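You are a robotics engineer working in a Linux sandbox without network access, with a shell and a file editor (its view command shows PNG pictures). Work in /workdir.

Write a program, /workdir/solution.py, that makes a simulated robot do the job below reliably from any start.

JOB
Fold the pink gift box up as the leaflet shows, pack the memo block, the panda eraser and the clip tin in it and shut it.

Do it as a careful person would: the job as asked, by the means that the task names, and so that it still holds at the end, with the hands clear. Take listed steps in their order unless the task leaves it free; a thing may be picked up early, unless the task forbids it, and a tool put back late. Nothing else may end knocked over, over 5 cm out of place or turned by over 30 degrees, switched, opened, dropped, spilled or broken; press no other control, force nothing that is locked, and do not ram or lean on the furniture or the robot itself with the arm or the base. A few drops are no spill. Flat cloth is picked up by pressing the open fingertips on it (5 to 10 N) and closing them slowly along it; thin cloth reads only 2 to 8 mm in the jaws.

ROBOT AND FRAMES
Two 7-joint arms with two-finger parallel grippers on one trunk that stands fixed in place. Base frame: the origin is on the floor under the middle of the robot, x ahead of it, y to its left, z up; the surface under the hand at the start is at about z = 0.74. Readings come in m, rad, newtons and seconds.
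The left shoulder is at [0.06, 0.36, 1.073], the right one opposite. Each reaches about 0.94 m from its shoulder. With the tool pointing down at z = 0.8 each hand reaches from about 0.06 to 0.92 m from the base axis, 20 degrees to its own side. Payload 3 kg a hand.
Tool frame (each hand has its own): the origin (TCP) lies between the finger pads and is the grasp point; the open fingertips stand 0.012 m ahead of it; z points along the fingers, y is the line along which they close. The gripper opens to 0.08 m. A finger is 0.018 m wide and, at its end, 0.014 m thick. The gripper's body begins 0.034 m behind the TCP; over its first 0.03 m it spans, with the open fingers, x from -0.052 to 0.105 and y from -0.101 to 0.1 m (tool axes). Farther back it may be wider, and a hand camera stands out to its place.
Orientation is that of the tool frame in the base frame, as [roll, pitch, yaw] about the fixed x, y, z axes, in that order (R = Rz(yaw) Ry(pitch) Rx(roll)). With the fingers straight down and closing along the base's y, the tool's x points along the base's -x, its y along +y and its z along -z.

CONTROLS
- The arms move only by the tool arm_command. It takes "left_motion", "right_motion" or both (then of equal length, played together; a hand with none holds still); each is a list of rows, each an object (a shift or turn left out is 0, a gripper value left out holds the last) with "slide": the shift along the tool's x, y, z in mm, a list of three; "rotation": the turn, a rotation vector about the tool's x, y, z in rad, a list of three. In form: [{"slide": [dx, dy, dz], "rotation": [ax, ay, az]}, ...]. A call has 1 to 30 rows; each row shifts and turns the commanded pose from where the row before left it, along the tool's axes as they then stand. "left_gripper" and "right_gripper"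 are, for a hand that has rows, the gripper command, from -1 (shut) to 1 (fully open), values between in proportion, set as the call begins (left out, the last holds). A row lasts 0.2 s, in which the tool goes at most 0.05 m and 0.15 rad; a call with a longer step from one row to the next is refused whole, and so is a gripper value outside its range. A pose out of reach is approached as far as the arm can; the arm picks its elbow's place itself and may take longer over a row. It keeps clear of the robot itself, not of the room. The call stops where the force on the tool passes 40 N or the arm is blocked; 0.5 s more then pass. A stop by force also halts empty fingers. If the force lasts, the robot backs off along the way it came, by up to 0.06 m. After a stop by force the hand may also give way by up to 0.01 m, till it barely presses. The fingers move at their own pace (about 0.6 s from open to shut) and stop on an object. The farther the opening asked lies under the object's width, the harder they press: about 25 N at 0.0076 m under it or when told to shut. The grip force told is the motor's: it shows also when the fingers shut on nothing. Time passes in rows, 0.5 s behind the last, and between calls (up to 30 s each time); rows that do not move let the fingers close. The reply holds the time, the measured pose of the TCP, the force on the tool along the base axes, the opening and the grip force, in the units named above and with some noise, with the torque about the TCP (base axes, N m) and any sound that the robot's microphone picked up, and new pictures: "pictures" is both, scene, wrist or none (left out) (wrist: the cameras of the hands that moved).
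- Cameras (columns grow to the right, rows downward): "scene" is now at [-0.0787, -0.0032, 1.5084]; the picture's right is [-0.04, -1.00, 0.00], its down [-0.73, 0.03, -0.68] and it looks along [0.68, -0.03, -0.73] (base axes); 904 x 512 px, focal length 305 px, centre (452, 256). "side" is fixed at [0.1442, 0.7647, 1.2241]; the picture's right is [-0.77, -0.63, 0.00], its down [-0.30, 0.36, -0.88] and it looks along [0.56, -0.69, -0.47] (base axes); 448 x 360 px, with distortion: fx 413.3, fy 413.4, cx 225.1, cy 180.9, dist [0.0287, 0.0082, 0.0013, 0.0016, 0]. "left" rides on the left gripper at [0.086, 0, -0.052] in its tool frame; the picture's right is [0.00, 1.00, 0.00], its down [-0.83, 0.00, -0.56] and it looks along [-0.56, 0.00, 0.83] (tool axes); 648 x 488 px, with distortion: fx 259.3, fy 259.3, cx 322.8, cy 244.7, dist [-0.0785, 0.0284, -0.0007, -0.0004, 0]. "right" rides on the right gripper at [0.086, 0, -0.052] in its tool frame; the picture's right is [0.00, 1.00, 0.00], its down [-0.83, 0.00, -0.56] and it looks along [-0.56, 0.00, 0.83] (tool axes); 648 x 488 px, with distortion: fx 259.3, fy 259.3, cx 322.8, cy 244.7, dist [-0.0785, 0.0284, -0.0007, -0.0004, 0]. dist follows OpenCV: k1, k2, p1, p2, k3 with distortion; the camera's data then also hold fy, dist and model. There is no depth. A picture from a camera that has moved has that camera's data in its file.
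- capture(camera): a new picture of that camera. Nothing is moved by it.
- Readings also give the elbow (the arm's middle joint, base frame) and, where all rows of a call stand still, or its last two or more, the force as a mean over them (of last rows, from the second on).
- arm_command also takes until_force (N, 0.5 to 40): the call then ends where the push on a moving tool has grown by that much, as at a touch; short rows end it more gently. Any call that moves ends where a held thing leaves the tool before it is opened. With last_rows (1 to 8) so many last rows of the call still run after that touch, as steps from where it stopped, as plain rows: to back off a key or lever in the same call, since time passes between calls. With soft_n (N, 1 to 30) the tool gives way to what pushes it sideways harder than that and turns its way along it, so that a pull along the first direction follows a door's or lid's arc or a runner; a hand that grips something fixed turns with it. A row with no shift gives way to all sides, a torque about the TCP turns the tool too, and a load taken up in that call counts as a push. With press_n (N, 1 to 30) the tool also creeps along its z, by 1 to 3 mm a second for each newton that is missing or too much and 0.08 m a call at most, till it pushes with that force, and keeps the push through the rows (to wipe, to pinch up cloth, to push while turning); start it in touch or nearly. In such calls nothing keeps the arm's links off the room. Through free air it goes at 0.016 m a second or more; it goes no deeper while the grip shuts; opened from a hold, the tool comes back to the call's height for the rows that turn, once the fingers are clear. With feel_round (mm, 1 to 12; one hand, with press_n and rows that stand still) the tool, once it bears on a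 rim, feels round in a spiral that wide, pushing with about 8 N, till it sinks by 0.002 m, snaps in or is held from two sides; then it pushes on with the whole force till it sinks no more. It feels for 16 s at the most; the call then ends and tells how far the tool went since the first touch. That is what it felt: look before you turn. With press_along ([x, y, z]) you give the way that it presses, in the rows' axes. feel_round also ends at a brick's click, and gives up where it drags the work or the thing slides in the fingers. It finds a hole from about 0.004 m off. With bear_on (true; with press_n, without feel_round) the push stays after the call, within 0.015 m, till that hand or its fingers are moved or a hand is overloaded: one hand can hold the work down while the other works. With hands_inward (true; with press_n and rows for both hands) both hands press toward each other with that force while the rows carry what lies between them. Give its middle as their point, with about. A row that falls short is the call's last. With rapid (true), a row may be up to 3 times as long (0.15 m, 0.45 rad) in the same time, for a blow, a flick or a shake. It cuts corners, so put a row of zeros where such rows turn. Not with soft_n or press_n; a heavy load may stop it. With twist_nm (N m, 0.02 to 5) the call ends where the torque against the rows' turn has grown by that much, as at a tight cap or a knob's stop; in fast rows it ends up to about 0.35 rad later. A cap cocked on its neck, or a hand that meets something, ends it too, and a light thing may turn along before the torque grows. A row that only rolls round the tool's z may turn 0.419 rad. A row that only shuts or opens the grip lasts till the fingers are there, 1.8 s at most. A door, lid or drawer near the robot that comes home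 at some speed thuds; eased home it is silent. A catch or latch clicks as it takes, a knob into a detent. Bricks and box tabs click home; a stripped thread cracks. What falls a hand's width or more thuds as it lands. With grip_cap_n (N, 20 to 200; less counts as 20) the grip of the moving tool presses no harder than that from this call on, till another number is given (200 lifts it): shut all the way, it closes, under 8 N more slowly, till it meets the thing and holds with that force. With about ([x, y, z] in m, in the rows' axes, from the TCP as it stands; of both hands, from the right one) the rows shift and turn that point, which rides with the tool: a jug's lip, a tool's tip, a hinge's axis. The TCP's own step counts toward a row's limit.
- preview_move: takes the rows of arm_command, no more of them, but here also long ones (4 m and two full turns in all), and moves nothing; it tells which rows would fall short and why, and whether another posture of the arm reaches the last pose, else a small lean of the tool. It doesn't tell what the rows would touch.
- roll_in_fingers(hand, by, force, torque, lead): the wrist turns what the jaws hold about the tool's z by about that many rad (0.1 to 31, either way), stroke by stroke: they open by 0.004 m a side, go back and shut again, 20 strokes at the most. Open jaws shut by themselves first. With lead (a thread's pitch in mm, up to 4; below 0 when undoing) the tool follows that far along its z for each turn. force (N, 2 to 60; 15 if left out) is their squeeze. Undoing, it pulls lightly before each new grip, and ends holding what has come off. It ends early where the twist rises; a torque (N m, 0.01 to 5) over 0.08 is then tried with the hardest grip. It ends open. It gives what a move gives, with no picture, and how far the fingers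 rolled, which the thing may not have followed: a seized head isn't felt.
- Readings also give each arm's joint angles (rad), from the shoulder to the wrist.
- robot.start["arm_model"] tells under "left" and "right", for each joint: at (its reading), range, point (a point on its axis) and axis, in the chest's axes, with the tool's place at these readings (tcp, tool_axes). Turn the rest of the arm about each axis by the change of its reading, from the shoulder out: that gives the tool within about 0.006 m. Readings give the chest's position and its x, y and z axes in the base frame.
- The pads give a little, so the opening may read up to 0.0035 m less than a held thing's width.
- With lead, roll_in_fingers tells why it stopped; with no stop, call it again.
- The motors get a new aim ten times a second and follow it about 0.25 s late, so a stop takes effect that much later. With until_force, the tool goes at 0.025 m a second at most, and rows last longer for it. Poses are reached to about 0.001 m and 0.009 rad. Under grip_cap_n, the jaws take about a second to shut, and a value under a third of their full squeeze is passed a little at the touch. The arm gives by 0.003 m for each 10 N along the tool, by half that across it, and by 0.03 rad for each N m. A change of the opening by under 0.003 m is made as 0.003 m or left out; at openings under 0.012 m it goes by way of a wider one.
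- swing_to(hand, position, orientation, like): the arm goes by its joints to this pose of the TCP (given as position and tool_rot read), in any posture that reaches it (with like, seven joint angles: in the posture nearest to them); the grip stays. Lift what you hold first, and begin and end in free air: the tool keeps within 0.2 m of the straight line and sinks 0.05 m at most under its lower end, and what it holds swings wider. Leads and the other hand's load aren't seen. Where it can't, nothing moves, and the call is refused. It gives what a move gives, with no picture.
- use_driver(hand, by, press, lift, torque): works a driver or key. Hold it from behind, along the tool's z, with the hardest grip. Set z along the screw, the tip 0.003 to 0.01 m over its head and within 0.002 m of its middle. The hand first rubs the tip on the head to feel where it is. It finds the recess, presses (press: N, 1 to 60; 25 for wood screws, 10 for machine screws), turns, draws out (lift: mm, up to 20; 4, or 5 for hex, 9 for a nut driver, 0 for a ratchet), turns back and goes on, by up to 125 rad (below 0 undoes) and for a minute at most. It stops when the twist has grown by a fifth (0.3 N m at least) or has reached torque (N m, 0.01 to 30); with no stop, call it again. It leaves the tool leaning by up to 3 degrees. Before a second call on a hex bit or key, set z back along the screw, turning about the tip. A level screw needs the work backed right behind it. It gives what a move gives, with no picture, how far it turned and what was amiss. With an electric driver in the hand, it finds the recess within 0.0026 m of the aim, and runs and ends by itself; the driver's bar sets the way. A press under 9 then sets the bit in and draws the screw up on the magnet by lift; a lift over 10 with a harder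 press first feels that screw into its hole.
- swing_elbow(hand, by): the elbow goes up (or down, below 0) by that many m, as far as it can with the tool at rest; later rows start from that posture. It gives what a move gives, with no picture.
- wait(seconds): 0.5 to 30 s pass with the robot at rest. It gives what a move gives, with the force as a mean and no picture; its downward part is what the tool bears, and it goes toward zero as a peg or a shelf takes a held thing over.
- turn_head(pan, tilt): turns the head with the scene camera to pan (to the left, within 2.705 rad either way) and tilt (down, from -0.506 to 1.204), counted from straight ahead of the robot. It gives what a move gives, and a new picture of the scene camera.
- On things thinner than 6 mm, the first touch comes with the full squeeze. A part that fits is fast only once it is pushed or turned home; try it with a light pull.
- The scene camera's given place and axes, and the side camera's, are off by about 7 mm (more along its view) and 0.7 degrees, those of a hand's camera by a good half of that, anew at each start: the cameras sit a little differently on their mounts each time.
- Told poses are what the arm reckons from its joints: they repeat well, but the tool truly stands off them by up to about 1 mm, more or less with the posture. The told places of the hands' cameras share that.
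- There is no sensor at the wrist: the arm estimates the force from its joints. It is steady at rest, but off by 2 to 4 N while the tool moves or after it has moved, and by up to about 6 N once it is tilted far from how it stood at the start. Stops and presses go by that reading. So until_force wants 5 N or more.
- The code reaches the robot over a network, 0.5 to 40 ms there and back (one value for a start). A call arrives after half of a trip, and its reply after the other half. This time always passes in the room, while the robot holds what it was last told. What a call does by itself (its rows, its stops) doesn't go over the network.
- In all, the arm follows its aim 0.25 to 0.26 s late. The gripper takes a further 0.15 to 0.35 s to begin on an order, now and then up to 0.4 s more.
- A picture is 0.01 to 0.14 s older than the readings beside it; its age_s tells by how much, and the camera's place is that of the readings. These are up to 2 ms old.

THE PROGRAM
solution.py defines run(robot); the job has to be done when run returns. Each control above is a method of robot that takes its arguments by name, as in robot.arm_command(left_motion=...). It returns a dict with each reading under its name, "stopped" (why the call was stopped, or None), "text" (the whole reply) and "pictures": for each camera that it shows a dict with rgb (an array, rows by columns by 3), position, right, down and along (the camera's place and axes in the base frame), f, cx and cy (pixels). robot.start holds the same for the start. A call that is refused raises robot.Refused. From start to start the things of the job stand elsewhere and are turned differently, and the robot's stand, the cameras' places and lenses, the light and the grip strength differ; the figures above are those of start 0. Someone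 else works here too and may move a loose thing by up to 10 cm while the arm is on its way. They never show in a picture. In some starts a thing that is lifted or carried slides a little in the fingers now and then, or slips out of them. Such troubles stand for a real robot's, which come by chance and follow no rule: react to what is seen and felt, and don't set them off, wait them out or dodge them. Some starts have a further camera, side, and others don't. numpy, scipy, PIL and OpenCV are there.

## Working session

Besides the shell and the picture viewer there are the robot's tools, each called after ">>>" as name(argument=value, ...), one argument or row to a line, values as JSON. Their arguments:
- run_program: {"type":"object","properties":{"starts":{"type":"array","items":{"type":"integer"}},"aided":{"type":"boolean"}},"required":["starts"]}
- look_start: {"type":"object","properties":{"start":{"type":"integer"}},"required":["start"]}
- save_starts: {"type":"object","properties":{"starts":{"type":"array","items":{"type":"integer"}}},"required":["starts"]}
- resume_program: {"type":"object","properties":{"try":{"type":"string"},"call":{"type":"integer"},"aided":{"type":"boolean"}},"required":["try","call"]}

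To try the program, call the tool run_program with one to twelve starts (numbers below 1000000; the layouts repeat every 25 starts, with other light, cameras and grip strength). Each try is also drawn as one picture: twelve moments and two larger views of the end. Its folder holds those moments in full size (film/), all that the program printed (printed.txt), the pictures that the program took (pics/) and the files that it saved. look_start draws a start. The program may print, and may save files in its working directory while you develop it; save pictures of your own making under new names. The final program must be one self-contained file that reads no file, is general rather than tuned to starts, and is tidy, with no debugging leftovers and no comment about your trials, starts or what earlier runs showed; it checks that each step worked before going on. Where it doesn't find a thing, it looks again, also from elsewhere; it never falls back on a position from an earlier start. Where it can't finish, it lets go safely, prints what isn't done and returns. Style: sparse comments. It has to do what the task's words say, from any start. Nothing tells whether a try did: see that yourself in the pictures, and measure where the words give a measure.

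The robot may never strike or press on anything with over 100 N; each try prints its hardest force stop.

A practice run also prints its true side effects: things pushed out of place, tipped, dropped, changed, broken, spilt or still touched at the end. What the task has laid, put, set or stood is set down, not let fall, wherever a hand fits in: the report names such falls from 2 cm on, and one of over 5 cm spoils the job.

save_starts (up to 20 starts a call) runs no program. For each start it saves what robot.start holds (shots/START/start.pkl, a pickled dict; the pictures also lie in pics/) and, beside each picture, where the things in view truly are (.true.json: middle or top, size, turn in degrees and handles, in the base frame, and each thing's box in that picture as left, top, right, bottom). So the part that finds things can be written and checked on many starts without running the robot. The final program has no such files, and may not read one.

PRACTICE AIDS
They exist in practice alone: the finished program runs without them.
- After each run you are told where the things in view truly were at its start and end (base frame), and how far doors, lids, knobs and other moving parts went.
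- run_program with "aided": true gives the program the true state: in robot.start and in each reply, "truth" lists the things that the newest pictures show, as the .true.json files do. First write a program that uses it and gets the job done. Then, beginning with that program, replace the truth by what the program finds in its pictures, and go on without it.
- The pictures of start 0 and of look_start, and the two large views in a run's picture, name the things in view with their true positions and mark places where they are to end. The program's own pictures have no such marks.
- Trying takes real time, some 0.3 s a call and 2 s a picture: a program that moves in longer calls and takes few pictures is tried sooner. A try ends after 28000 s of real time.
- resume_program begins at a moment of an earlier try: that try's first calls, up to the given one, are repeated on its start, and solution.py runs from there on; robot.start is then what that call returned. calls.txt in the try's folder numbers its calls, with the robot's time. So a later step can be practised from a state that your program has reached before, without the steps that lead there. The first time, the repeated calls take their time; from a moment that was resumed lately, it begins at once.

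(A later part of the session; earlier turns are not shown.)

```bash
cd /workdir; sed -n '/STAGE fold_sides/,$p' runs/042_start7/log.txt | cut -c1-210 | head -90
```

```text
STAGE fold_sides () call 34 t=46
35 r [ 10.8 -66.   22.1]   F [0 1 0] w80 |o3 [0 1 1] -0   
36 r [ 10.7 -65.5  17.4] e[0.7 0.5 8.7]  F [1 0 0] w80 |o4 [0 1 1] -0   TOUCH
37 r [ 11.5 -64.8  17. ]   F [-4 -5 28] w80 |o4 [1 1 1] -0   
38 l [ -0.4  70.1 198.6]   F [-1  1  3] w80 |o26 [1 1 1] -0   
39 wait  
40 capture left 
FIT v11 left good 150 0.78 at [529.8 180.7] -0.8 doubt [0.1 0.2 0.1] err [-0.  -0.7] 0.1 
41 l [160.9  53.1  16.3] e[-0.1 -1.9 -1.4]  F [0 0 3] w0/29N |o26 [0 1 1] -0   
42 l [160.5  53.8  12.5] e[-0.5 -1.2  4.8]  F [1 0 4] w0/29N |o26 [0 1 1] -0   TOUCH
43 l [160.8  54.4  12.8]   F [-1  0  3] w0/29N |o26 [0 1 1] -0   
44 l [153.3  55.9  13.2] e[11.3  0.9  0.2]  F [2 1 4] w0/30N |o26 [0 1 1] 1  rs=1 TOUCH
45 l [151.6  55.1  12.7] e[3.3 0.1 0.9]  F [9 1 2] w0/29N |o27 [-1  1  1] 1   
46 l [148.5  55.7  25.8] e[ 2.3  0.7 -0.8]  F [7 0 0] w0/29N |o27 [-1  1  2] 1  rs=16 
47 l [142.9  55.4  39.4] e[ 2.7  0.4 -0. ]  F [6 4 1] w0/29N |o27 [-1  1  2] 1  rs=34 
48 l [132.8  55.4  50.5] e[2.  0.4 0.5]  F [4 3 3] w0/29N |o27 [-1  1  1] 1  rs=52 
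49 wait  
50 l [161.6  54.6  37.8]   F [0 0 2] w0/29N |o28 [-1  1  1] 1  rs=25 
51 l [-161.5   54.8   18.4]   F [-1 -1  3] w0/29N |o29 [-1  1  1] 1   
52 l [-161.7   53.8   12.7] e[-0.7 -1.2  5. ]  F [ 0 -1  3] w0/29N |o26 [-1  1  1] 1   TOUCH
53 l [-160.6   55.1   12.7]   F [-1  0  3] w0/29N |o26 [-1  1  1] 1   
54 l [-154.    56.    12.9] e[-12.    1.   -0.3]  F [ 0 -1  2] w0/30N |o26 [0 1 1] 1   TOUCH
HARD at call 55
55 l [-152.8   54.    12.7] e[-3.8 -1.   0.7]  F [-1  1  3] w0/29N |o4 [1 1 1] -0   stopped in row 7 (left hand): the force on the tool passed its limit at 40 N (the readings are from after the stop); the comma
56 l [-146.6   55.    26.7]   F [ 1 -1  2] w0 |o4 [6 0 1] -1   
57 l [-140.7   55.2   39.2]   F [-1  0  1] w0 |o4 [6 0 1] -1   
58 l [-131.    55.5   49.6]   F [-1  0  3] w0 |o4 [6 0 1] -1   
59 wait  
60 l [-161.9   55.3   38.2]   F [-1  0  3] w0 |o3 [6 0 1] -1   
61 r [ 12.  -65.   40.8] e[ 1.2  0.6 23.8]  F [1 0 2] w80 |o3 [6 0 1] -1   
62 r [  10.5 -160.    23. ]   F [0 0 1] w80 |o4 [6 0 1] -1   
63 r [  10.4 -159.6   15.3] e[0.4 0.4 6.6]  F [-1  0  2] w80 |o3 [6 0 2] -1   TOUCH
64 r [  11.2 -159.1   15.2]   F [-6 -4 25] w80 |o3 [6 1 2] -1   
65 l [  0.5  71.3 199.6]   F [ 0 -1  4] w80 |o28 [6 1 2] -1   
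66 wait  
67 capture left 
FIT v12 left good 151 0.82 at [536.9 181.5] -1.8 doubt [0.3 0.3 0.1] err [ 0.6 -0.1] 0.0 far=18(24.5) near=0(0.0)
68 r [   5.7 -160.4   28.3] e[-1.1 -0.4 13.1]  F [ 0 -1  0] w80 |o3 [-1  0  2] -0   
69 r [  9.4 -66.   21.9]   F [0 0 0] w80 |o3 [-1  0  2] -0   
70 r [ 10.7 -66.1  17.7] e[ 0.7 -0.1  9. ]  F [-1  1  1] w80 |o3 [-1  0  1] -0   TOUCH
71 r [ 11.1 -65.5  17.2]   F [-6 -3 26] w80 |o3 [0 0 1] -0   
72 l [  0.1  71.2 199.4]   F [-1 -1  2] w80 |o26 [0 0 1] -0   
73 wait  
74 capture left 
FIT v13 left good 142 0.76 at [537.1 181.8] -1.7 doubt [0.4 0.3 0.1] err [ 0.4 -0.4] 0.1 
75 l [-161.4   54.8   17. ]   F [-1  1  2] w0/30N |o26 [0 0 1] -0   
76 l [-161.2   55.2   12.8] e[-0.2  0.2  5.1]  F [1 0 2] w0/30N |o26 [0 0 1] -0   TOUCH
77 l [-161.2   55.2   12.9]   F [1 0 2] w0/30N |o26 [0 0 1] -0   
78 l [-153.6   55.2   12.8] e[-11.6   0.2  -0.5]  F [0 0 3] w0/30N |o26 [0 0 1] -0   TOUCH
79 l [-152.3   55.1   12.4] e[-3.7  0.1  0.3]  F [-10   1   9] w0/29N |o25 [1 1 1] -0   
80 l [-149.1   55.5   24.9] e[-2.6  0.5 -2. ]  F [-6  4 -1] w0/29N |o26 [3 1 3] -0 1 fw=1 ls=12 bw=-1 
81 l [-143.2   56.    38. ] e[-2.7  1.  -1.7]  F [-7  2  1] w0/30N |o26 [4 1 3] -1 1 fw=2 ls=27 lfe=1 
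HARD at call 82
82 l [-140.2   55.2   40.6] e[-9.1  0.2 -9.7]  F [0 0 2] w0/30N |o4 [3 1 1] -1  fw=1 ls=7 bw=-0 stopped in row 3 (right hand): the force on the tool passed its limit at 40 N (the readings are from after the sto
83 wait  
84 l [-162.6   54.6   38.4]   F [0 1 4] w0/29N |o4 [3 1 1] -1   
85 r [ 14.5 -65.5  41.4] e[ 3.6  0.3 24.2]  F [ 1 -1  2] w80 |o4 [3 1 2] -1   
86 r [   9.3 -159.6   22.7]   F [-1 -1 -1] w80 |o3 [3 1 2] -1   
87 r [   9.6 -158.9   15.3] e[-0.4  1.1  6.6]  F [ 1 -2  1] w80 |o2 [4 1 2] -1  fw=-0 TOUCH
88 r [  10.3 -158.5   15. ]   F [-7 -8 26] w80 |o3 [4 2 2] -0   
89 l [ -1.5  69.  200.1] e[-1.5 -1.   0.1]  F [-1  1  2] w80 |o27 [5 2 2] -0   
90 wait  
91 capture left 
FIT v14 left good 155 0.82 at [542.4 183.9] -2.4 doubt [0.3 0.3 0.1] err [ 0.9 -0.3] 0.1 far=18(24.5) near=7(7.3)
92 r [   6.3 -162.    27.6] e[-0.5 -1.3 12.6]  F [1 1 0] w80 |o2 [0 0 2] 0   
93 r [ 10.3 -64.9  22.6]   F [0 0 2] w80 |o3 [0 0 2] 0   
94 r [ 10.5 -65.6  17.7] e[0.5 0.4 9. ]  F [ 1 -1  4] w80 |o2 [0 0 1] 0   TOUCH
95 r [ 10.7 -65.2  17.2]   F [-5 -4 27] w80 |o3 [0 0 1] 0   
96 l [ -1.6  69.1 200.1] e[-1.6 -0.9  0.1]  F [-1 -1  3] w80 |o28 [0 0 1] 0   
97 wait  
98 capture left 
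FIT v15 left good 140 0.75 at [542.5 184.2] -2.4 doubt [0.3 0.3 0.1] err [ 0.  -0.2] -0.0 
99 l [-161.8   55.1   16.8]   F [-1  0  4] w0/30N |o28 [0 1 1] 0   
100 l [-161.6   55.5   12.5] e[-0.6  0.5  4.8]  F [-1  0  4] w0/30N |o25 [0 1 1] 0   TOUCH
101 l [-161.2   54.4   12.7]   F [0 1 3] w0/29N |o26 [0 1 1] 0   
102 l [-150.5   55.7   12.7] e[-8.5  0.7 -0.3]  F [-2  1  3] w0/30N |o24 [2 1 1] -1   TOUCH
HARD at call 103
103 l [-151.8   54.2   13. ] e[-6.2 -0.8  1.2]  F [0 0 3] w10 |o4 [7 0 1] -2   stopped in row 5 (left hand): the force on the tool passed its limit at 40 N (the readings are from after the stop); the commanded 
HARD at call 104
104 l [-152.5   54.1   12.7] e[ -9.   -0.9 -13.9]  F [ 1 -1  2] w10/3N |o1 [7 0 2] -2   stopped in row 1 (left hand): the force on the tool passed its limit at 40 N (the readings are from after the stop); the c
105 l [-137.2   55.1   38.6]   F [0 0 2] w10 |o1 [12  0  2] -2  ls=9 
106 l [-127.5   55.3   50. ]   F [1 0 3] w10 |o2 [12  0  2] -2   
107 wait  
108 l [-161.4   54.9   38.1]   F [ 2 -1  3] w10 |o2 [12  0  2] -2   
109 r [ 12.9 -65.   42.6] e[ 2.2  0.6 25.4]  F [-2  0  1] w80 |o3 [12  0  2] -2   
110 r [  10.2 -159.9   21.7]   F [-1  0  2] w80 |o3 [12  0  2] -2   
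111 r [  10.6 -159.9   15.3] e[0.6 0.1 6.6]  F [2 1 1] w80 |o4 [12  0  2] -2   TOUCH
112 r [  10.7 -159.6   15. ]   F [-4 -6 24] w80 |o4 [12  1  2] -2   
113 l [ -0.1  69.5 199.8]   F [0 0 2] w80 |o27 [13  1  2] -2   
114 wait  
```

```bash
cd /workdir; sed -n '/STAGE fold_sides/,/DONE fold_sides/p' runs/042_start12/log.txt | cut -c1-210 | head -60;  sed -n 10,26p runs/042_start0/log.txt | cut -c1-250
```

```text
STAGE fold_sides () call 41 t=59
42 r [ 11.2 -65.7  21.9]   F [-2  0 -1] w80 |o1 [-1  2  1] -0   
43 r [ 11.1 -66.   17.7] e[1.1 0.  9. ]  F [ 0 -1  1] w80 |o1 [-1  2  1] -0   TOUCH
44 r [ 11.9 -64.8  17.5]   F [-6 -6 26] w80 |o1 [0 3 1] -0   
45 l [  0.4  69.1 198.8]   F [0 1 1] w80 |o27 [0 3 1] -0   
46 wait  
47 capture left 
FIT v12 left good 143 0.74 at [577.2 248.2] 0.4 doubt [0.1 0.2 0.1] err [ 0.7 -2.2] 0.1 
48 l [161.5  55.3  16.8]   F [ 1 -1  0] w0/24N |o27 [0 2 1] -0   
49 l [161.9  54.8  12. ] e[ 0.9 -0.2  4.3]  F [-1  0  2] w0/24N |o27 [0 2 1] -0   TOUCH
50 l [160.5  55.4  12.2]   F [1 0 0] w0/24N |o28 [0 2 1] -0   
51 l [152.7  54.9  12.4] e[10.7 -0.1 -0.1]  F [0 0 0] w0/25N |o27 [-1  3  1] 1  rs=1 TOUCH
52 l [151.4  56.5  13.1] e[3.6 1.5 1.8]  F [10  1  0] w0/24N |o27 [-1  3  1] 1  rs=2 
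53 l [148.4  56.5  26. ] e[ 2.7  1.5 -0.1]  F [ 8  3 -5] w0/24N |o28 [-1  3  2] 1 1 fw=1 rs=15 bw=-1 
54 l [142.2  56.7  39.6] e[2.5 1.7 0.7]  F [ 7  2 -2] w0/24N |o27 [-2  3  2] 1  rs=35 bw=-0 
55 l [131.7  56.5  50.5] e[1.4 1.5 1. ]  F [ 7  2 -2] w0/24N |o28 [-2  3  2] 1  rs=53 
56 wait  
57 l [162.1  55.   38.7]   F [ 0  0 -2] w0/25N |o27 [-1  3  1] 1  rs=25 
58 l [-160.9   55.6   17.5]   F [ 0 -2  0] w0/24N |o27 [-1  3  1] 1   
59 l [-160.8   55.1    7.9]   F [ 1 -1  1] w0/24N |o27 [-1  3  1] 1   
60 l [-160.8   55.2    7.9]   F [ 1 -1  1] w0/24N |o26 [-1  3  1] 1   
61 l [-155.    54.6    8.4] e[-13.   -0.4   0. ]  F [ 0 -1  0] w0/24N |o27 [0 3 1] 1  ls=-1 TOUCH
62 l [-152.9   56.1    6.5] e[-2.9  1.1 -0.7]  F [-7  1  0] w0/24N |o26 [1 3 1] -0  ls=-2 
63 l [-150.3   56.2   20.2] e[-2.3  1.2 -1.8]  F [-6  1 -6] w0/24N |o25 [1 3 3] -0 1 ls=12 bw=-1 
64 l [-145.1   56.3   33.1] e[-3.1  1.3 -1.7]  F [-8  3 -4] w0/23N |o25 [3 3 4] -0 2 fw=3 ls=25 rfe=1 
65 l [-135.2   56.5   44.1] e[-2.7  1.5 -1.3]  F [-7  2 -3] w0/24N |o25 [3 3 2] -0  fw=1 ls=46 bw=-0 
66 wait  
67 l [-161.6   55.2   38.7]   F [ 0 -1  0] w0/24N |o24 [3 3 1] -0  ls=21 
68 r [ 10.  -67.2  25.9] e[-0.8 -1.7  8.4]  F [-3  0  1] w80 |o1 [3 3 2] -0   
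69 r [  10.4 -159.6   22.6]   F [ 1 -1 -1] w80 |o1 [3 3 2] -0   
70 r [  10.9 -159.    16.1] e[0.9 1.  7.4]  F [ 1 -1  0] w80 |o1 [3 3 2] -0  fw=-0 TOUCH
71 r [  11.3 -158.6   15.6]   F [-7 -8 27] w80 |o1 [3 3 2] -0   
72 l [ -0.2  70.  200.4]   F [ 0  0 -1] w80 |o27 [4 4 2] -0   
73 wait  
74 capture left 
FIT v13 left good 155 0.83 at [581.6 250.3] -0.0 doubt [0.3 0.3 0.1] err [ 1.  -1.4] 0.1 far=18(24.9) near=19(20.9)
75 l [-160.1    0.5   18.4]   F [ 0 -1  0] w0/24N |o29 [-1  2  2] 0   
76 l [-110.2    0.6   52.2]   F [-4  2 -2] w0/24N |o25 [1 3 4] -1 1 iw=1 ls=83 bw=-1 
77 l [-69.    1.3  36. ] e[-3.5  1.3  6.4]  F [-17   4  20] w0/24N |o26 [5 2 1] -2  ls=141 lfe=-6 lbe=-6 bw=0 
78 wait  ls=149 lfe=-29 lbe=-30
79 l [-126.9   -0.1   51.8]   F [ 3 -1  0] w0/24N |o26 [6 2 2] -2  ls=86 lfe=-12 lbe=-12 
80 l [160.3   0.2  18.6]   F [1 0 0] w0/24N |o27 [5 2 2] -2   
81 l [110.1   0.1  53.1]   F [ 5 -1 -1] w0/25N |o26 [2 2 7] -1 3 rs=88 wt=1 bw=-1 
82 l [72.4  0.5 39.7] e[ 6.9  0.5 10.1]  F [14  2 16] w0/24N |o26 [0 3 1] 0  rs=141 wt=-0 rfe=-6 rbe=-6 bw=0 
83 wait  rs=148 rfe=-28 rbe=-29
84 l [127.2  -0.4  51.6]   F [-1  0  0] w0/24N |o27 [0 3 2] 0  rs=86 rfe=-11 rbe=-11 
85 l [  0.4  70.  200.1]   F [ 2 -1  0] w80 |o27 [0 3 2] 0   
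86 wait  
87 capture left 
FIT v14 left good 168 0.79 at [583.5 250.5] -0.0 doubt [0.3 0.2 0.1] err [ 1. -2.] 0.2 far=86(86.3) near=87(86.5)
DONE fold_sides edge 502.0 goal [564.  245.9] tray 23.898868773533877
8 wait  
9 capture left 
FIT v3 left good 119 0.48 at [593.6 113.6] -12.8 doubt [0.2 0.4 0.1] err [2.1 3.1] -0.2 
10 l [ -0.8  70.2 200.1]   F [ 0  1 -2] w80 |o1 [-2 -3  1] -0   
11 wait  
12 capture left 
13 l [-0.3 30.2 22.7]   F [-1  1  1] w80 |o1 [-2 -3  1] -0   
14 l [ 0.3 29.8 15.5] e[ 0.3 -0.2  6.8]  F [0 1 0] w80 |o1 [-2 -3  1] -0   TOUCH
HARD at call 15
15 l [-12.4  45.   15.2] e[ 48.1 -46.8  -0.3] ea15 F [-1  1  0] w80 |o1 [-11  11   1] 1   stopped in row 9 (left hand): the force on the tool passed its limit at 40 N (the readings are from after the stop); the commanded pose is now the measured one
16 l [ 29.6 -11.1  40. ] e[ 0.7  0.1 24.8]  F [ 0  1 -1] w80 |o0 [ 25 -45   1] -8   
17 l [ -1.   69.8 200.3]   F [0 1 0] w80 |o0 [ 25 -45   1] -8   
18 wait  
19 capture left 
FIT v5 left good 78 0.43 at [593.3 122.8] -11.9 doubt [0.2 0.4 0.1] err [ 8.5 -2.1] 0.3 
20 l [-0.4 30.1 21.8]   F [ 0  0 -1] w80 |o1 [-9  2  1] -0   
21 l [-0.1 30.  15.3] e[-0.1 -0.   6.6]  F [0 0 0] w80 |o0 [-8  3  1] -0   TOUCH
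```

```bash
cd /workdir; grep -B3 -A2 HARD runs/042_start19/log.txt | cut -c1-230; echo; sed -n '/STAGE roll_front/,$p' runs/042_start2/log.txt | cut -c1-200 | head -48
```

```text
75 l [-154.4   55.1   12.5] e[-3.5  0.1  0.5]  F [-7  0  4] w0/20N |o26 [0 2 1] 1   
76 l [-151.5   55.7   25.2] e[-2.7  0.7 -1.6]  F [-5  1 -4] w0/20N |o26 [1 2 3] -0 1 fw=2 ls=11 bw=-1 
77 l [-146.3   56.2   37.6] e[-3.5  1.2 -2. ]  F [-7  1 -3] w0/20N |o25 [3 2 5] -0 3 fw=3 ls=21 rfe=1 lfe=2 
HARD at call 78
78 l [-142.7   55.8   42.2] e[-9.3  0.8 -8. ]  F [ 1 -1  0] w0/20N |o1 [3 2 1] -0  fw=1 ls=7 bw=-0 stopped in row 3 (right hand): the force on the tool passed its limit at 40 N (the readings are from after the stop); the commanded
79 wait  
--
96 l [-160.8   54.3   12.6] e[ 0.2 -0.7  4.9]  F [1 1 1] w0/20N |o26 [0 1 1] 0   TOUCH
97 l [-160.7   56.2   13.3]   F [0 0 0] w0/19N |o26 [0 1 1] 0   
98 l [-159.7   55.7   12.5] e[-17.7   0.7  -0.6]  F [0 0 0] w0/20N |o27 [0 1 1] 0   TOUCH
HARD at call 99
99 l [-154.1   55.5   12.4]   F [-1  0  0] w10 |o1 [6 1 1] -1   stopped in row 7 (left hand): the force on the tool passed its limit at 40 N (the readings are from after the stop); the commanded pose is now the measured one
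100 l [-153.4   55.5   25.9]   F [ 0 -1 -1] w0 |o1 [6 1 1] -1   
--
118 capture left 
FIT v19 left good 134 0.72 at [589.9 184.9] -2.0 doubt [0.3 0.2 0.1] err [ 0.7 -1.3] 0.0 
119 l [-162.3   54.7   17.5]   F [ 1 -1 -2] w0/20N |o28 [-1  1  1] -0   
HARD at call 120
120 l [-160.8   54.6   12.3] e[ 0.2 -0.4  4.6]  F [0 0 2] w0 |o3 [-1  1  1] -0   stopped in row 6 (left hand): the force on the tool passed its limit at 40 N (the readings are from after the stop); the commanded pose is now the me
121 l [-161.    54.6   12.5]   F [0 0 0] w0 |o3 [-1  1  1] -0   
122 l [-144.2   55.2   12.5] e[-2.2  0.2 -0.3]  F [ 0  1 -1] w0 |o1 [9 0 1] -1   TOUCH
HARD at call 123
123 l [-143.1   54.7   12.4] e[-3.9 -0.3  0.8]  F [0 0 0] w0 |o1 [13  0  1] -1   stopped in row 7 (left ha
124 l [-137.1   55.3   25.9]   F [ 1  0 -2] w0 |o1 [16  1  2] -1  ls=8 

STAGE roll_front () call 185 t=380
186 r [  -0.  -146.2   91.9]   F [ 0 -2  4] w48 |o23 [0 0 2] 0  iw=4 wt=68 fw=32 
187 r [  0.4 -75.5  70.6]   F [1 0 3] w48 |o22 [1 0 1] 0  iw=6 wt=90 fw=75 
188 r [  0.3 -68.4  63.1]   F [ 0 -2  5] w48 |o22 [1 0 1] 0  iw=8 wt=92 fw=82 lfe=100 rfe=100 ls=89 
189 r [  0.4 -66.8  58.1] e[0.4 1.7 3.4]  F [-2 -4  8] w48 |o22 [1 0 1] 0  iw=10 wt=94 fw=84 lfe=102 rfe=101 ls=92 rs=92 
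190 r [  0.6 -65.   56.9] e[ 0.6 -0.5  8.2]  F [ -6 -11  19] w44/10N |o21 [1 0 1] 0  iw=15 wt=91 
HARD at call 191
191 r [  1.8 -64.4  55.9] e[ 1.8  1.1 20.2]  F [-1  2  5] w52 |o6 [2 0 1] 0  iw=14 fw=87 rfe=98 lfe=99 stopped in row 5 (right hand): the force on the tool passed its limit at 41 N (the readings are f
192 r [  -0.1 -148.1   96.4]   F [-2  0  2] w48 |o6 [2 0 2] 0  iw=7 wt=56 fw=37 lfe=91 rfe=91 
193 r [   0.7 -147.6  109.6]   F [-1 -1  0] w48 |o6 [2 0 2] 0  iw=6 wt=50 fw=40 
194 r [   0.1 -121.   199.5]   F [ 1 -1  1] w80 |o7 [1 0 1] 0   
195 wait  
196 capture right 
FIT v23 right good 155 0.96 at [571.5 183.6] -7.0 doubt [0.4 0.4 0.1] err [-0.9  0.4] -0.2 front=41(40.5)
197 l [ 10.  191.1  39.2] e[ 1.8  1.4 24.3]  F [2 1 2] w80 |o1 [ 1 -1  2] 0   
198 l [ 10.3 189.9  21.3]   F [1 1 2] w80 |o1 [ 1 -1  2] 0   
199 l [ 10.2 189.3  15.1] e[ 0.2 -0.7  6.4]  F [1 1 1] w80 |o1 [2 0 2] 0   TOUCH
200 l [ 10.6 189.6  14.8]   F [-5  0 22] w80 |o1 [2 0 2] 0   
201 r [  -0.9 -120.5  199.6]   F [-1 -1  1] w80 |o22 [2 0 2] 0   
202 wait  
203 capture right 
FIT v24 right good 154 0.77 at [572.1 183.4] -7.0 doubt [0.3 0.3 0.1] err [-0.9  0.1] -0.1 
204 r [  -0.6 -147.8   92.9]   F [-2 -1  2] w48 |o23 [1 0 2] 0  iw=8 wt=61 fw=33 
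205 r [ -0.4 -77.4  70.9]   F [1 0 3] w48 |o23 [1 0 1] 0  iw=11 wt=88 fw=72 
206 r [ -0.3 -67.8  64.2]   F [ 1 -3  4] w48 |o22 [1 0 1] 0  wt=87 fw=82 lfe=102 rfe=101 ls=88 
207 r [ -0.  -66.7  57.2] e[-0.  -0.2  2.5]  F [-1  0  7] w48 |o22 [1 0 1] 0  iw=14 wt=92 fw=84 ls=92 
208 r [ -0.1 -65.1  56.8] e[-0.1 -2.6  8.1]  F [ -4 -11  18] w42/6N |o23 [1 0 1] 0  iw=18 wt=89 fw=86 lfe=103 rfe=100 
HARD at call 209
209 r [  1.2 -63.4  56.3] e[ 1.2  0.1 20.6]  F [1 0 3] w52 |o6 [2 4 1] 0  iw=14 fw=90 lfe=102 rfe=98 rs=90 stopped in row 5 (right hand): the force on the tool passed its limit at 42 N (the readings a
210 r [   0.2 -147.2   96.2]   F [-1 -1  3] w48 |o6 [2 4 2] 0  iw=7 wt=55 fw=37 lfe=88 rfe=88 
211 r [  -0.1 -147.9  108.8]   F [-1 -1  0] w48 |o6 [2 4 2] 0  iw=7 wt=50 fw=40 
212 r [   0.2 -119.1  198.9]   F [-1  0  1] w80 |o6 [2 4 1] 0   
213 wait  
214 capture right 
FIT v25 right good 152 0.95 at [573.9 187. ] -6.9 doubt [0.4 0.4 0.1] err [-0.8  0.2] -0.2 front=41(40.5)
215 l [ 10.2 186.8  38.4] e[ 1.3  0.9 23.6]  F [3 1 2] w80 |o1 [1 0 2] -0   
216 l [ 10.4 190.8  22.5]   F [1 0 3] w80 |o1 [1 0 2] -0   
217 l [ 10.2 190.6  15.2] e[0.2 0.6 6.5]  F [2 1 2] w80 |o1 [1 0 2] -0   TOUCH
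218 l [ 10.5 190.6  15. ]   F [-6  0 23] w80 |o1 [1 0 2] -0   
219 r [  -0.6 -119.2  199.8]   F [ 0 -1  1] w80 |o23 [1 0 2] -0   
220 wait  
221 capture right 
FIT v26 right good 153 0.77 at [574.1 186.8] -7.0 doubt [0.3 0.3 0.1] err [-0.8 -0. ] -0.2 
222 r [  -0.5 -147.9   92.1]   F [-2 -1  3] w48 |o23 [1 0 2] -0  iw=9 wt=62 fw=31 
223 r [ -0.2 -76.5  70.3]   F [ 1 -1  4] w48 |o23 [1 0 1] -0  iw=12 wt=87 fw=74 lfe=90 rfe=90 
224 r [ -0.1 -70.8  63.7]   F [ 0 -1  4] w48 |o23 [1 0 1] -0  iw=13 wt=89 fw=79 lfe=97 rfe=97 ls=89 
225 r [ -0.  -68.7  57.4] e[-0.   0.8  2.7]  F [-1 -1  8] w48 |o22 [1 0 1] -0  iw=17 wt=91 fw=82 lfe=99 rfe=99 ls=92 
226 r [ -0.  -67.   56.4] e[-0.  -1.5  7.7]  F [-5 -9 18] w43/7N |o21 [1 0 1] -0  iw=20 wt=90 rs=92 
```

```bash
cd /workdir; sed -n '/STAGE fold_back/,$p' runs/042_start16/log.txt | cut -c1-200 | head -24; sed -n '/STAGE fold_back/,/DONE/p' runs/042_start12/log.txt | cut -c1-200;  sed -n '/STAGE roll_front/,/DONE/p' runs/042_start12/log.txt | cut -c1-200
```

```text
STAGE fold_back () call 259 t=516
260 r [ -5.5 163.8  22.7] e[-1.7 -1.6  5.9]  F [ 0 -1  1] w30 |o2 [0 0 2] 0   
261 r [  1.6 -86.3  73. ] e[ 1.6 -0.3  1.3]  F [ 2 -1  1] w60 |o2 [0 0 2] 0   
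262 r [  1.1 -85.8  64.2] e[1.1 0.2 5.5]  F [ 2 -1  1] w60 |o2 [0 0 2] 0   TOUCH
263 r [  1.4 -85.4  63.9]   F [-3 -2 19] w59 |o2 [0 0 1] 0   
264 l [  0.8 239.4 299.8]   F [ 2 -1  1] w80 |o19 [0 0 1] 0   
265 wait  
266 capture left 
FIT v26 left good 164 0.80 at [589.5  80.7] 0.1 doubt [0.5 0.7 0.1] err [-0.3 -0.1] 0.1 
267 l [ -0.2 331.2  29.8]   F [1 0 1] w0/21N |o19 [0 0 2] -0   
268 l [ -0.4 289.7  86.4]   F [1 3 1] w0/21N |o17 [0 0 2] -0  lf=80 l=9 
269 l [  0.1 247.4 153.9]   F [-1  2  1] w0/20N |o17 [0 0 3] -0 1 wt=82 lf=78 l=22 
270 l [  0.2 184.1 200.2]   F [2 2 1] w0/21N |o18 [0 0 3] -0 1 lf=69 l=39 
271 l [  0.1 108.1 219.5]   F [2 0 0] w0/21N |o17 [1 0 1] -0  bw=4 
272 l [  0.4  30.1 210.3]   F [1 1 1] w0/20N |o18 [1 0 1] -0  l=11 
273 wait  
274 l [  0.5 294.6 182.5]   F [ 1 -1  1] w0/20N |o17 [1 0 1] -0  lf=55 
275 l [  1.  238.7 301. ]   F [1 0 0] w80 |o18 [1 0 1] -0   
276 wait  
277 capture left 
FIT v27 left good 161 0.79 at [589.7  82.3] -0.0 doubt [0.5 0.7 0.1] err [-1.1  1.1] -0.0 back=5(3.9) lid=11(None)
278 r [  2.1 -86.4  80.1] e[ 0.1  0.  16.2]  F [1 0 0] w60 |o2 [ 1 -1  1] 0   
279 r [ -0.2 -85.9  71.7]   F [1 0 0] w60 |o2 [ 1 -1  1] 0   
280 r [ -0.5 -85.5  64.6] e[-0.5  0.5  5.9]  F [1 0 1] w60 |o2 [ 1 -1  1] 0   TOUCH
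STAGE fold_back () call 276 t=541
277 r [ -5.2 163.3  20.7] e[-2.  -1.7  3.4]  F [ 0  1 -1] w30 |o2 [-2  1  2] 0   
278 r [ -1.3 -85.8  72.2]   F [0 0 0] w60 |o2 [-2  1  2] 0   
279 r [ -1.2 -86.1  63.6] e[-1.2 -0.1  4.9]  F [ 0 -1  1] w60 |o1 [-2  1  2] 0   TOUCH
280 r [ -0.9 -85.6  63.4]   F [-5 -3 17] w60 |o1 [-2  1  1] 0   
281 l [ -0.1 241.4 300. ]   F [ 1 -1 -2] w80 |o17 [-2  1  1] 0   
282 wait  
283 capture left 
FIT v27 left good 176 0.79 at [566.2 135.1] -0.1 doubt [0.5 0.6 0.1] err [ 1.6 -1.3] 0.2 
284 l [  0.5 332.   29.9]   F [ 0  0 -1] w0/24N |o17 [-1  1  2] 0   
285 l [ -0.  290.3  87.6]   F [ 2  2 -1] w0/24N |o17 [-1  1  2] 0  lf=80 l=8 
286 l [ -0.2 248.4 153.7]   F [0 2 0] w0/24N |o17 [-1  1  3] 0 1 lf=81 fw=90 l=19 
287 l [  0.  185.5 199.9]   F [-1  2  1] w0/24N |o18 [-1  2  2] 0  lf=76 fw=90 l=25 
288 l [ -0.1 109.8 220.3]   F [1 2 0] w0/24N |o17 [-1  2  2] 0  l=26 
289 l [  0.2  31.4 210.5]   F [0 0 3] w0/24N |o18 [-1  2  1] 0  l=28 
290 wait  
291 l [ -0.  294.7 182.4]   F [ 1 -2  0] w0/24N |o18 [0 2 1] 0  lf=56 l=11 
292 l [ -0.2 240.1 301.4]   F [ 0  1 -2] w80 |o18 [0 2 1] 0  bw=29 
293 wait  
294 capture left 
FIT v28 left good 192 0.80 at [567.2 136.6] 0.0 doubt [0.5 0.8 0.1] err [1.6 0.1] 0.3 back=31(29.4) lid=9(None)
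DONE fold_back edge 502.0 goal [562.  133.9] tray 23.898868773533877
STAGE roll_front () call 188 t=375
189 r [   0.7 -147.5   91.4]   F [-1 -1  0] w48 |o23 [-1  2  2] -1   
190 r [  0.4 -76.4  70.2]   F [ 1 -2  2] w48 |o22 [-1  2  1] -1  wt=82 iw=4 fw=86 rfe=93 lfe=93 
191 r [  0.6 -69.8  64.2]   F [ 1 -3  3] w48 |o22 [-1  2  1] -1  wt=85 iw=7 fw=91 rfe=97 lfe=97 
192 r [  0.8 -67.9  56.2]   F [ 0 -3  4] w48 |o22 [-1  2  1] -1  wt=95 iw=10 rfe=96 lfe=96 rs=91 
193 r [  0.7 -64.1  51.7] e[0.7 0.4 3. ]  F [-2 -4  5] w39 |o22 [-1  2  1] -1  wt=98 iw=14 fw=89 rfe=93 lfe=93 ls=91 
194 r [  0.5 -64.   38. ] e[0.5 1.5 2.3]  F [1 0 5] w36 |o22 [-1  2  1] -1  iw=34 rfe=92 lfe=92 
195 r [  0.3 -66.5  26.1] e[0.3 1.5 2.4]  F [2 2 5] w31 |o22 [-1  2  1] -1  iw=51 fw=90 wt=99 
196 r [ -0.3 -66.6  18.2]   F [2 2 1] w31 |o22 [-1  2  1] -1  iw=55 wt=97 lfe=91 rfe=92 
197 r [ -0.2 -70.7  18.3] e[-0.2  2.3  0.6]  F [3 6 2] w23/31N |o22 [-1  2  1] -1  iw=73 fw=89 wt=90 lfe=90 rfe=90 ls=90 
198 r [ -0.4 -70.9  18.3] e[-0.4  2.1  0.6]  F [3 6 2] w23/31N |o22 [-1  1  1] -1  iw=74 wt=89 rs=90 
199 r [ -1.5 -73.3  19. ] e[-1.5  1.8 -1.4]  F [ 3  8 -2] w21/31N |o21 [-2  1  3] -1 1 iw=79 l=4 wt=85 bw=-5 
200 wait  
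201 r [ -1.4 -76.6  19.4]   F [-2  3 -2] w16/31N |o21 [-2  1  3] -1 1 iw=94 wt=76 
202 wait  iw=95
203 r [ -1.  -79.3  19.7]   F [-3  4  0] w13/30N |o20 [-1  1  4] -1 2 fw=90 iw=108 l=6 wt=70 bw=-8 
204 wait  
205 r [ -0.8 -78.9  19.3]   F [-2 -1  2] w9/31N |o21 [-1  0  2] -1  iw=99 l=0 wt=81 bw=-0 heard: click, click
206 wait  
207 r [  0.1 -76.5  19.7]   F [ 0 -1 -2] w31 |o23 [-1  0  1] -1  iw=98 
208 wait  
209 r [  0.1 -76.5 109.8]   F [-2  1  1] w31 |o23 [-1  0  1] -1   
210 r [   0.1 -120.9  200. ]   F [0 0 0] w80 |o23 [-1  0  1] -1   
211 wait  
212 capture right 
FIT v23 right good 96 0.92 at [592.1 253.6] -0.6 doubt [0.5 0.2 0.2] err [1.  0.3] 0.2 front=86(89.5)
DONE roll_front edge 502.0 goal [564.  245.9] tray 23.898868773533877
```

```bash
cd /workdir; for s in 2 12 0 16; do echo == $s; sed -n '/STAGE raise_front/,/DONE/p' runs/042_start$s/log.txt | cut -c1-170 | tail -22; done
```

```text
== 2
167 l [  9.6 190.   14.9]   F [-6  1 21] w80 |o2 [1 0 2] 0   
168 r [  -0.8 -118.3  199.5] e[-0.8  1.7 -0.5]  F [-1 -1  1] w80 |o22 [1 0 2] 0   
169 wait  
170 capture right 
FIT v21 right good 200 0.97 at [570.3 183.6] -7.1 doubt [0.3 0.4 0.1] err [-0.7  0.3] -0.2 front=46(46.8)
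171 r [   0.2 -224.7   31.6]   F [-1 -1  2] w48 |o22 [1 0 2] 0   
172 r [  -0.2 -190.    31.2]   F [ 0 -2  1] w48 |o22 [1 0 1] 0  wt=43 fw=69 iw=1 
173 r [  -0.9 -174.8   61.9] e[-0.9  1.8 -0.6]  F [ 0 -1  1] w48 |o21 [1 0 8] 0 4 l=1 wt=42 bw=2 fw=70 
174 r [   0.1 -147.1   88.5] e[ 0.1  2.  -0.6]  F [ 0 -1  2] w48 |o21 [1 0 2] 0  l=0 wt=38 fw=55 bw=-0 
175 r [  -0.4 -111.9   96.8] e[-0.4  1.7 -0.6]  F [ 0 -1  1] w47 |o22 [1 0 4] 0 2 wt=42 fw=77 bw=2 
176 r [  0.1 -73.3  77.9]   F [ 1 -3  2] w47 |o23 [1 0 1] 0  wt=66 iw=7 fw=91 lfe=94 rfe=94 bw=-0 
177 wait  
178 r [  -0.6 -161.3  117.1]   F [-2 -1  0] w48 |o23 [1 0 2] 0  iw=1 wt=38 fw=51 lfe=92 
179 r [  -0.9 -112.7  117.1]   F [ 2 -2  1] w0/20N |o23 [1 0 2] 0  rfe=92 
180 r [  0.2 -53.1  64.5]   F [-1  0  1] w0/20N |o23 [1 0 2] 0  iw=-0 fw=46 wt=49 
181 wait  
182 r [ -0.6 -87.4 114.3]   F [-1  1  0] w0/20N |o22 [1 0 2] 0   
183 r [  -0.7 -118.7  199. ]   F [ 0 -1  1] w80 |o21 [1 0 2] 0   
184 wait  
185 capture right 
FIT v22 right good 148 0.93 at [570.6 183.4] -7.1 doubt [0.4 0.5 0.1] err [-0.8  0.2] -0.1 front=46(45.7) top=52(49.3)
DONE raise_front edge 462.0 goal [560.  184.9] tray -37.10387933381561
== 12
170 l [ 10.2 189.6  15. ]   F [-8 -1 22] w80 |o2 [1 3 2] -1   
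171 r [   1.1 -121.3  199.8]   F [1 0 1] w80 |o22 [1 3 2] -1   
172 wait  
173 capture right 
FIT v21 right good 153 0.93 at [589.7 253.2] -0.5 doubt [0.3 0.2 0.1] err [ 0.7 -0.3] 0.3 front=23(None)
174 r [   0.1 -227.1   32.1]   F [ 0 -1  0] w48 |o22 [-1  1  2] -0   
175 r [  -0.3 -217.5   31.7] e[ -0.3 -26.4   0. ]  F [-2 -2  2] w48 |o21 [0 1 2] -0   TOUCH
176 r [   0.8 -198.3   64.2] e[ 0.8 -2.2  1.7]  F [-3 -8  3] w47 |o22 [1 1 1] -0  iw=6 wt=7 fw=32 
177 r [   0.8 -159.6   90.1]   F [-1 -4  2] w48 |o23 [1 2 1] -0  iw=10 wt=12 fw=56 
178 r [   0.1 -113.6   97.2]   F [ 1 -2  1] w48 |o24 [1 2 2] -0  iw=6 wt=6 fw=90 
179 r [  0.4 -74.5  77.9]   F [ 2 -5  2] w47 |o23 [1 2 1] -0  wt=63 iw=10 fw=91 lfe=94 rfe=94 
180 wait  
181 r [  -0.1 -162.8  117.6]   F [-1 -1 -1] w48 |o22 [1 2 2] -0  iw=1 wt=33 fw=50 lfe=91 
182 r [  -0.  -114.1  117.4]   F [ 0 -3  0] w0/22N |o22 [1 2 2] -0  rfe=91 
183 r [  0.6 -53.3  67.9] e[0.6 1.1 3.1]  F [ 0 -2  5] w0/23N |o22 [1 2 1] -0  iw=10 wt=105 fw=46 lfe=94 rfe=94 ls=89 rs=89 
184 wait  
185 r [ -0.2 -88.5 114.9]   F [-1  0  1] w0/23N |o22 [1 2 2] -0  iw=1 wt=60 fw=45 lfe=91 rfe=91 
186 r [   0.1 -120.   199.1]   F [ 0 -1  1] w80 |o23 [1 2 2] -0   
187 wait  
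188 capture right 
FIT v22 right good 129 0.96 at [591.7 253.5] -0.3 doubt [0.4 1.1 0.1] err [ 0.8 -1.1] 0.3 front=45(44.6) top=59(60.2)
DONE raise_front edge 502.0 goal [564.  245.9] tray 23.898868773533877
== 0
151 l [ 10.8 190.   14.9]   F [-10   0  23] w80 |o1 [0 2 2] 0   
152 r [   0.6 -120.2  200. ]   F [-1 -1  1] w80 |o23 [1 2 2] 0   
153 wait  
154 capture right 
FIT v21 right good 153 0.94 at [565.2 180.6] -7.3 doubt [0.3 0.2 0.1] err [-0.6 -0.2] -0.5 front=20(None)
155 r [   0.  -225.8   30.6]   F [-1 -1 -1] w48 |o24 [1 1 2] 0   
156 r [   1.1 -218.6   31.7] e[  1.1 -27.5   0. ]  F [ 0 -4  0] w48 |o23 [1 1 1] 0   TOUCH
157 r [  -0.1 -199.5   64. ] e[-0.1 -2.5  1.5]  F [  0 -10   6] w46 |o22 [1 1 1] 0  iw=9 wt=9 fw=27 
158 r [  -0.6 -159.9   89.7]   F [ 1 -3  1] w48 |o22 [1 1 1] 0  iw=13 wt=32 fw=43 
159 r [  -1.  -113.5   98.6]   F [ 2 -3  2] w48 |o22 [1 1 1] 0  iw=10 wt=30 fw=77 
160 r [ -0.4 -74.4  78. ]   F [-1 -4  2] w47 |o23 [1 1 1] 0  wt=62 iw=11 fw=91 lfe=93 rfe=93 
161 wait  
162 r [  -1.  -162.2  117.4]   F [-1  0  0] w48 |o22 [1 1 2] 0  iw=1 wt=32 fw=49 lfe=91 
163 r [  -1.3 -113.5  116.9]   F [0 0 0] w0/19N |o22 [1 1 2] 0  rfe=92 
164 r [ -0.6 -54.2  64.2]   F [ 0 -1  1] w0/19N |o22 [1 1 2] 0   
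165 wait  
166 r [ -1.3 -87.6 114.1] e[-1.3  0.9 -1.6]  F [-2  1  0] w0/19N |o22 [1 1 2] 0   
167 r [  -1.4 -119.3  199.1]   F [1 0 0] w80 |o22 [1 1 2] 0   
168 wait  
169 capture right 
FIT v22 right good 155 0.91 at [565.7 180.9] -7.5 doubt [0.5 0.4 0.1] err [-0.2 -0.3] -0.4 front=50(49.1) top=43(32.1)
DONE raise_front edge 466.0 goal [560. 180.] tray -51.21931478167288
== 16
152 l [ 11.6 190.7  15. ]   F [-4  1 22] w80 |o1 [2 1 2] 0   
153 r [   1.  -119.2  200.1]   F [ 1 -1  0] w80 |o22 [2 1 2] 0   
154 wait  
155 capture right 
FIT v20 right good 158 0.95 at [579.9 184.2] 0.9 doubt [0.3 0.2 0.1] err [-1.1  0.6] 0.1 front=23(None)
156 r [   0.5 -225.5   32.1]   F [ 1 -1  0] w48 |o21 [1 0 2] 0   
157 r [   0.3 -217.7   32.8] e[  0.3 -26.6   1.1]  F [ 2 -3  0] w48 |o23 [1 0 2] 0   TOUCH
158 r [   0.9 -198.3   64.1] e[ 0.9 -1.9  1.6]  F [ 0 -9  5] w46 |o22 [1 0 1] 0  iw=8 wt=8 fw=30 
159 r [   0.7 -158.9   89.8]   F [ 1 -5  2] w48 |o22 [1 0 1] 0  iw=11 wt=12 fw=56 
160 r [   0.1 -113.4   96.7]   F [ 3 -2  0] w48 |o22 [1 0 2] 0  iw=6 wt=6 fw=90 
161 r [ -0.3 -73.8  78.1]   F [ 1 -4  2] w48 |o22 [1 0 1] 0  wt=63 iw=10 lfe=94 rfe=94 
162 wait  
163 r [   0.1 -161.7  116.9]   F [ 2 -1  1] w48 |o22 [1 0 2] 0  iw=1 wt=33 fw=50 lfe=91 
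164 r [  -0.6 -112.5  116.6]   F [ 1 -2  0] w0/20N |o23 [1 0 2] 0  rfe=92 
165 r [ -0.2 -52.2  67.6] e[-0.2  2.2  2.8]  F [1 1 6] w0/20N |o22 [1 0 2] 0  iw=10 wt=104 fw=48 lfe=95 rfe=96 ls=88 rs=88 
166 wait  
167 r [ -0.  -87.7 114.6]   F [ 0 -1 -1] w0/20N |o22 [1 0 2] 0  iw=1 wt=60 fw=46 lfe=91 rfe=92 
168 r [   0.1 -119.6  198.9]   F [ 0 -1  0] w80 |o22 [1 0 2] 0   
169 wait  
170 capture right 
FIT v21 right good 130 0.96 at [580.4 184.4] 1.0 doubt [0.4 1.1 0.1] err [-0.9  0.3] 0.0 front=47(45.6) top=58(59.7)
DONE raise_front edge 506.0 goal [568. 180.] tray -164.21734373677037
```

```bash
cd /workdir; grep -B2 -A3 HARD runs/042_start0/log.txt runs/042_start12/log.txt -h | cut -c1-200 | tail -22; for s in 0 2 7 12 16 19; do echo == $s;  sed -n '/STAGE prepare/,/DONE/p' runs/042_start$s/log.txt | grep -A1 -E "TOUCH" | grep -v TOUCH | cut -c1-150; grep -E "^(CAL|DONE prep)" runs/042_start$s/log.txt; done
```

```text
17 l [ -1.   69.8 200.3]   F [0 1 0] w80 |o0 [ 25 -45   1] -8   
--
20 l [-0.4 30.1 21.8]   F [ 0  0 -1] w80 |o1 [-9  2  1] -0   
21 l [-0.1 30.  15.3] e[-0.1 -0.   6.6]  F [0 0 0] w80 |o0 [-8  3  1] -0   TOUCH
HARD at call 22
22 l [-53.1  81.5  15.5] e[ 3.8 -1.5  0.2]  F [0 2 4] w80 |o1 [-47  47   1] 5   stopped in row 15 (left hand): the force on the tool passed its limit at 40 N (the readings are from after the stop); th
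23 l [-7.4 38.8 39.9] e[ 0.3  0.1 24.4]  F [1 1 0] w80 |o1 [-7  3  2] -3   
24 l [ -0.2  69.8 200.5]   F [1 1 0] w80 |o1 [-7  3  2] -3   
--
207 r [  1.2 -69.1  59.9] e[1.2 0.4 5.2]  F [-4 -3 11] w47 |o23 [0 0 1] 0  iw=14 wt=92 fw=78 rfe=100 lfe=100 rs=91 
208 r [  1.5 -67.5  57.6] e[ 1.5 -2.   8.9]  F [ -7 -14  20] w41/2N |o22 [0 0 1] 0  iw=15 fw=83 rfe=102 lfe=101 rs=92 ls=92 
HARD at call 209
209 r [  3.  -66.   55.6] e[ 3.   0.5 19.9]  F [-1 -2  1] w51 |o3 [2 3 1] 0  wt=90 iw=14 fw=90 rfe=101 lfe=99 ls=91 stopped in row 5 (right hand): the force on the tool passed its limit at 44 N (the r
210 r [   0.6 -147.4   96.9]   F [-1 -1  0] w48 |o4 [2 3 2] 0  iw=7 wt=54 fw=38 lfe=89 rfe=90 
211 r [   0.  -147.9  110. ]   F [-1  0  0] w48 |o4 [2 3 1] 0   
--
DONE roll_front edge 502.0 goal [564.  245.9] tray 23.898868773533877
STAGE fold_lid () call 212 t=414
HARD at call 213
213 l [  8.9 187.3  15. ] e[ 2.9 -0.2  0. ]  F [ 0 -1  0] w80 |o1 [-1 -1  2] -0   stopped in row 2 (left hand): the force on the tool passed its limit at 40 N (the readings are from after the stop); t
214 l [ -0.1 280.1 200.4]   F [ 1  0 -1] w80 |o1 [-1 -1  2] -0   
215 r [  1.  -78.3  40.4]   F [-1  0 -2] w30 |o1 [-1 -1  2] -0   
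== 0
HARD at call 15
--
HARD at call 22
CAL [-2.94, -0.61, -7.86, -0.11, -0.52, 0.07] [-1.75, -0.92, 3.9, 0.07, -0.26, -0.08] err [-1.  -0.8] -0.2
DONE prepare edge 466.0 goal [560. 180.] tray -51.21931478167288
== 2
12 l [-85.1  63.3  14.8] e[ 4.8 -0.7 -0.3]  F [ 5  0 16] w79 |o2 [-61  26   1] 5   
--
19 l [-17.2  36.5  15. ] e[ 3.5 -1.4 -0.1]  F [ 2  0 15] w79 |o2 [-13   1   1] 1   
CAL [-2.63, -1.25, -4.4, -0.35, 0.01, 0.43] [0.56, -3.05, 11.29, 0.03, -0.23, -0.19] err [-0.6 -0.4] -0.3
DONE prepare edge 462.0 goal [560.  184.9] tray -37.10387933381561
== 7
12 l [ 13.5 126.6  15.2] e[ 1.3 -2.2 -0.3]  F [-1 -6 14] w80 |o1 [ 8 89  1] 1   
CAL [-0.5, -3.22, 1.52, 0.09, -0.39, -0.33] [1.4, 2.5, -0.68, 0.35, 0.05, 0.04] err [-0.1 -0.7] 0.1
DONE prepare edge 358.0 goal [533. 180.] tray -113.60550122155234
== 12
12 l [-158.8   13.3   15. ] e[ 4.3 -0.8  0.1]  F [ 7  2 15] w79 |o1 [-124  -16    1] -7   
--
19 l [-20.5  29.6  14.9] e[ 5.  -0.8 -0.3]  F [ 8 -1 14] w80 |o2 [-12   4   1] -1   
CAL [6.35, -1.88, 0.18, -0.03, 0.09, -0.35] [0.02, 1.52, 3.09, 0.38, -0.15, -0.44] err [ 0.6 -1.5] 0.3
DONE prepare edge 502.0 goal [564.  245.9] tray 23.898868773533877
== 16
12 l [  5.3 209.8  15. ] e[-0.1 -2.6 -0.1]  F [-2 -6 18] w79 |o2 [ -3 170   1] -23   
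--
19 l [ 8.6 90.7 15. ] e[ 0.4 -2.  -0.2]  F [ 1 -5 14] w80 |o1 [ 4 57  1] -8   
--
26 l [ -3.6 -34.   15. ] e[ 2.1  2.  -0.1]  F [ 2  7 16] w80 |o1 [ -3 -60   1] -3   
CAL [4.58, -1.78, -6.17, -0.23, -0.33, -0.24] [-2.47, 3.76, 4.67, 0.37, -0.14, -0.06] err [-0.7 -0.3] -0.0
DONE prepare edge 506.0 goal [568. 180.] tray -164.21734373677037
== 19
12 l [-46.   38.4  15.4] e[ 3.5 -2.3 -0.1]  F [ 4 -1 14] w80 |o2 [-37   8   1] -6   
--
22 l [ -5.8 100.   15.2] e[ 0.5 -3.3 -0.4]  F [ 0 -9 17] w80 |o2 [-11  73   1] -7   
--
29 l [ -7.5 -46.2  15.4] e[2.6 1.3 0. ]  F [ 0  6 15] w80 |o0 [-16 -76   1] -3   
CAL [-2.01, 1.84, 9.2, 0.17, -0.48, -0.26] [0.89, 3.18, 0.93, -0.01, 0.41, -0.58] err [ 0.2 -1.7] 0.0
DONE prepare edge 406.0 goal [581.  188.5] tray -33.46783632922387
```

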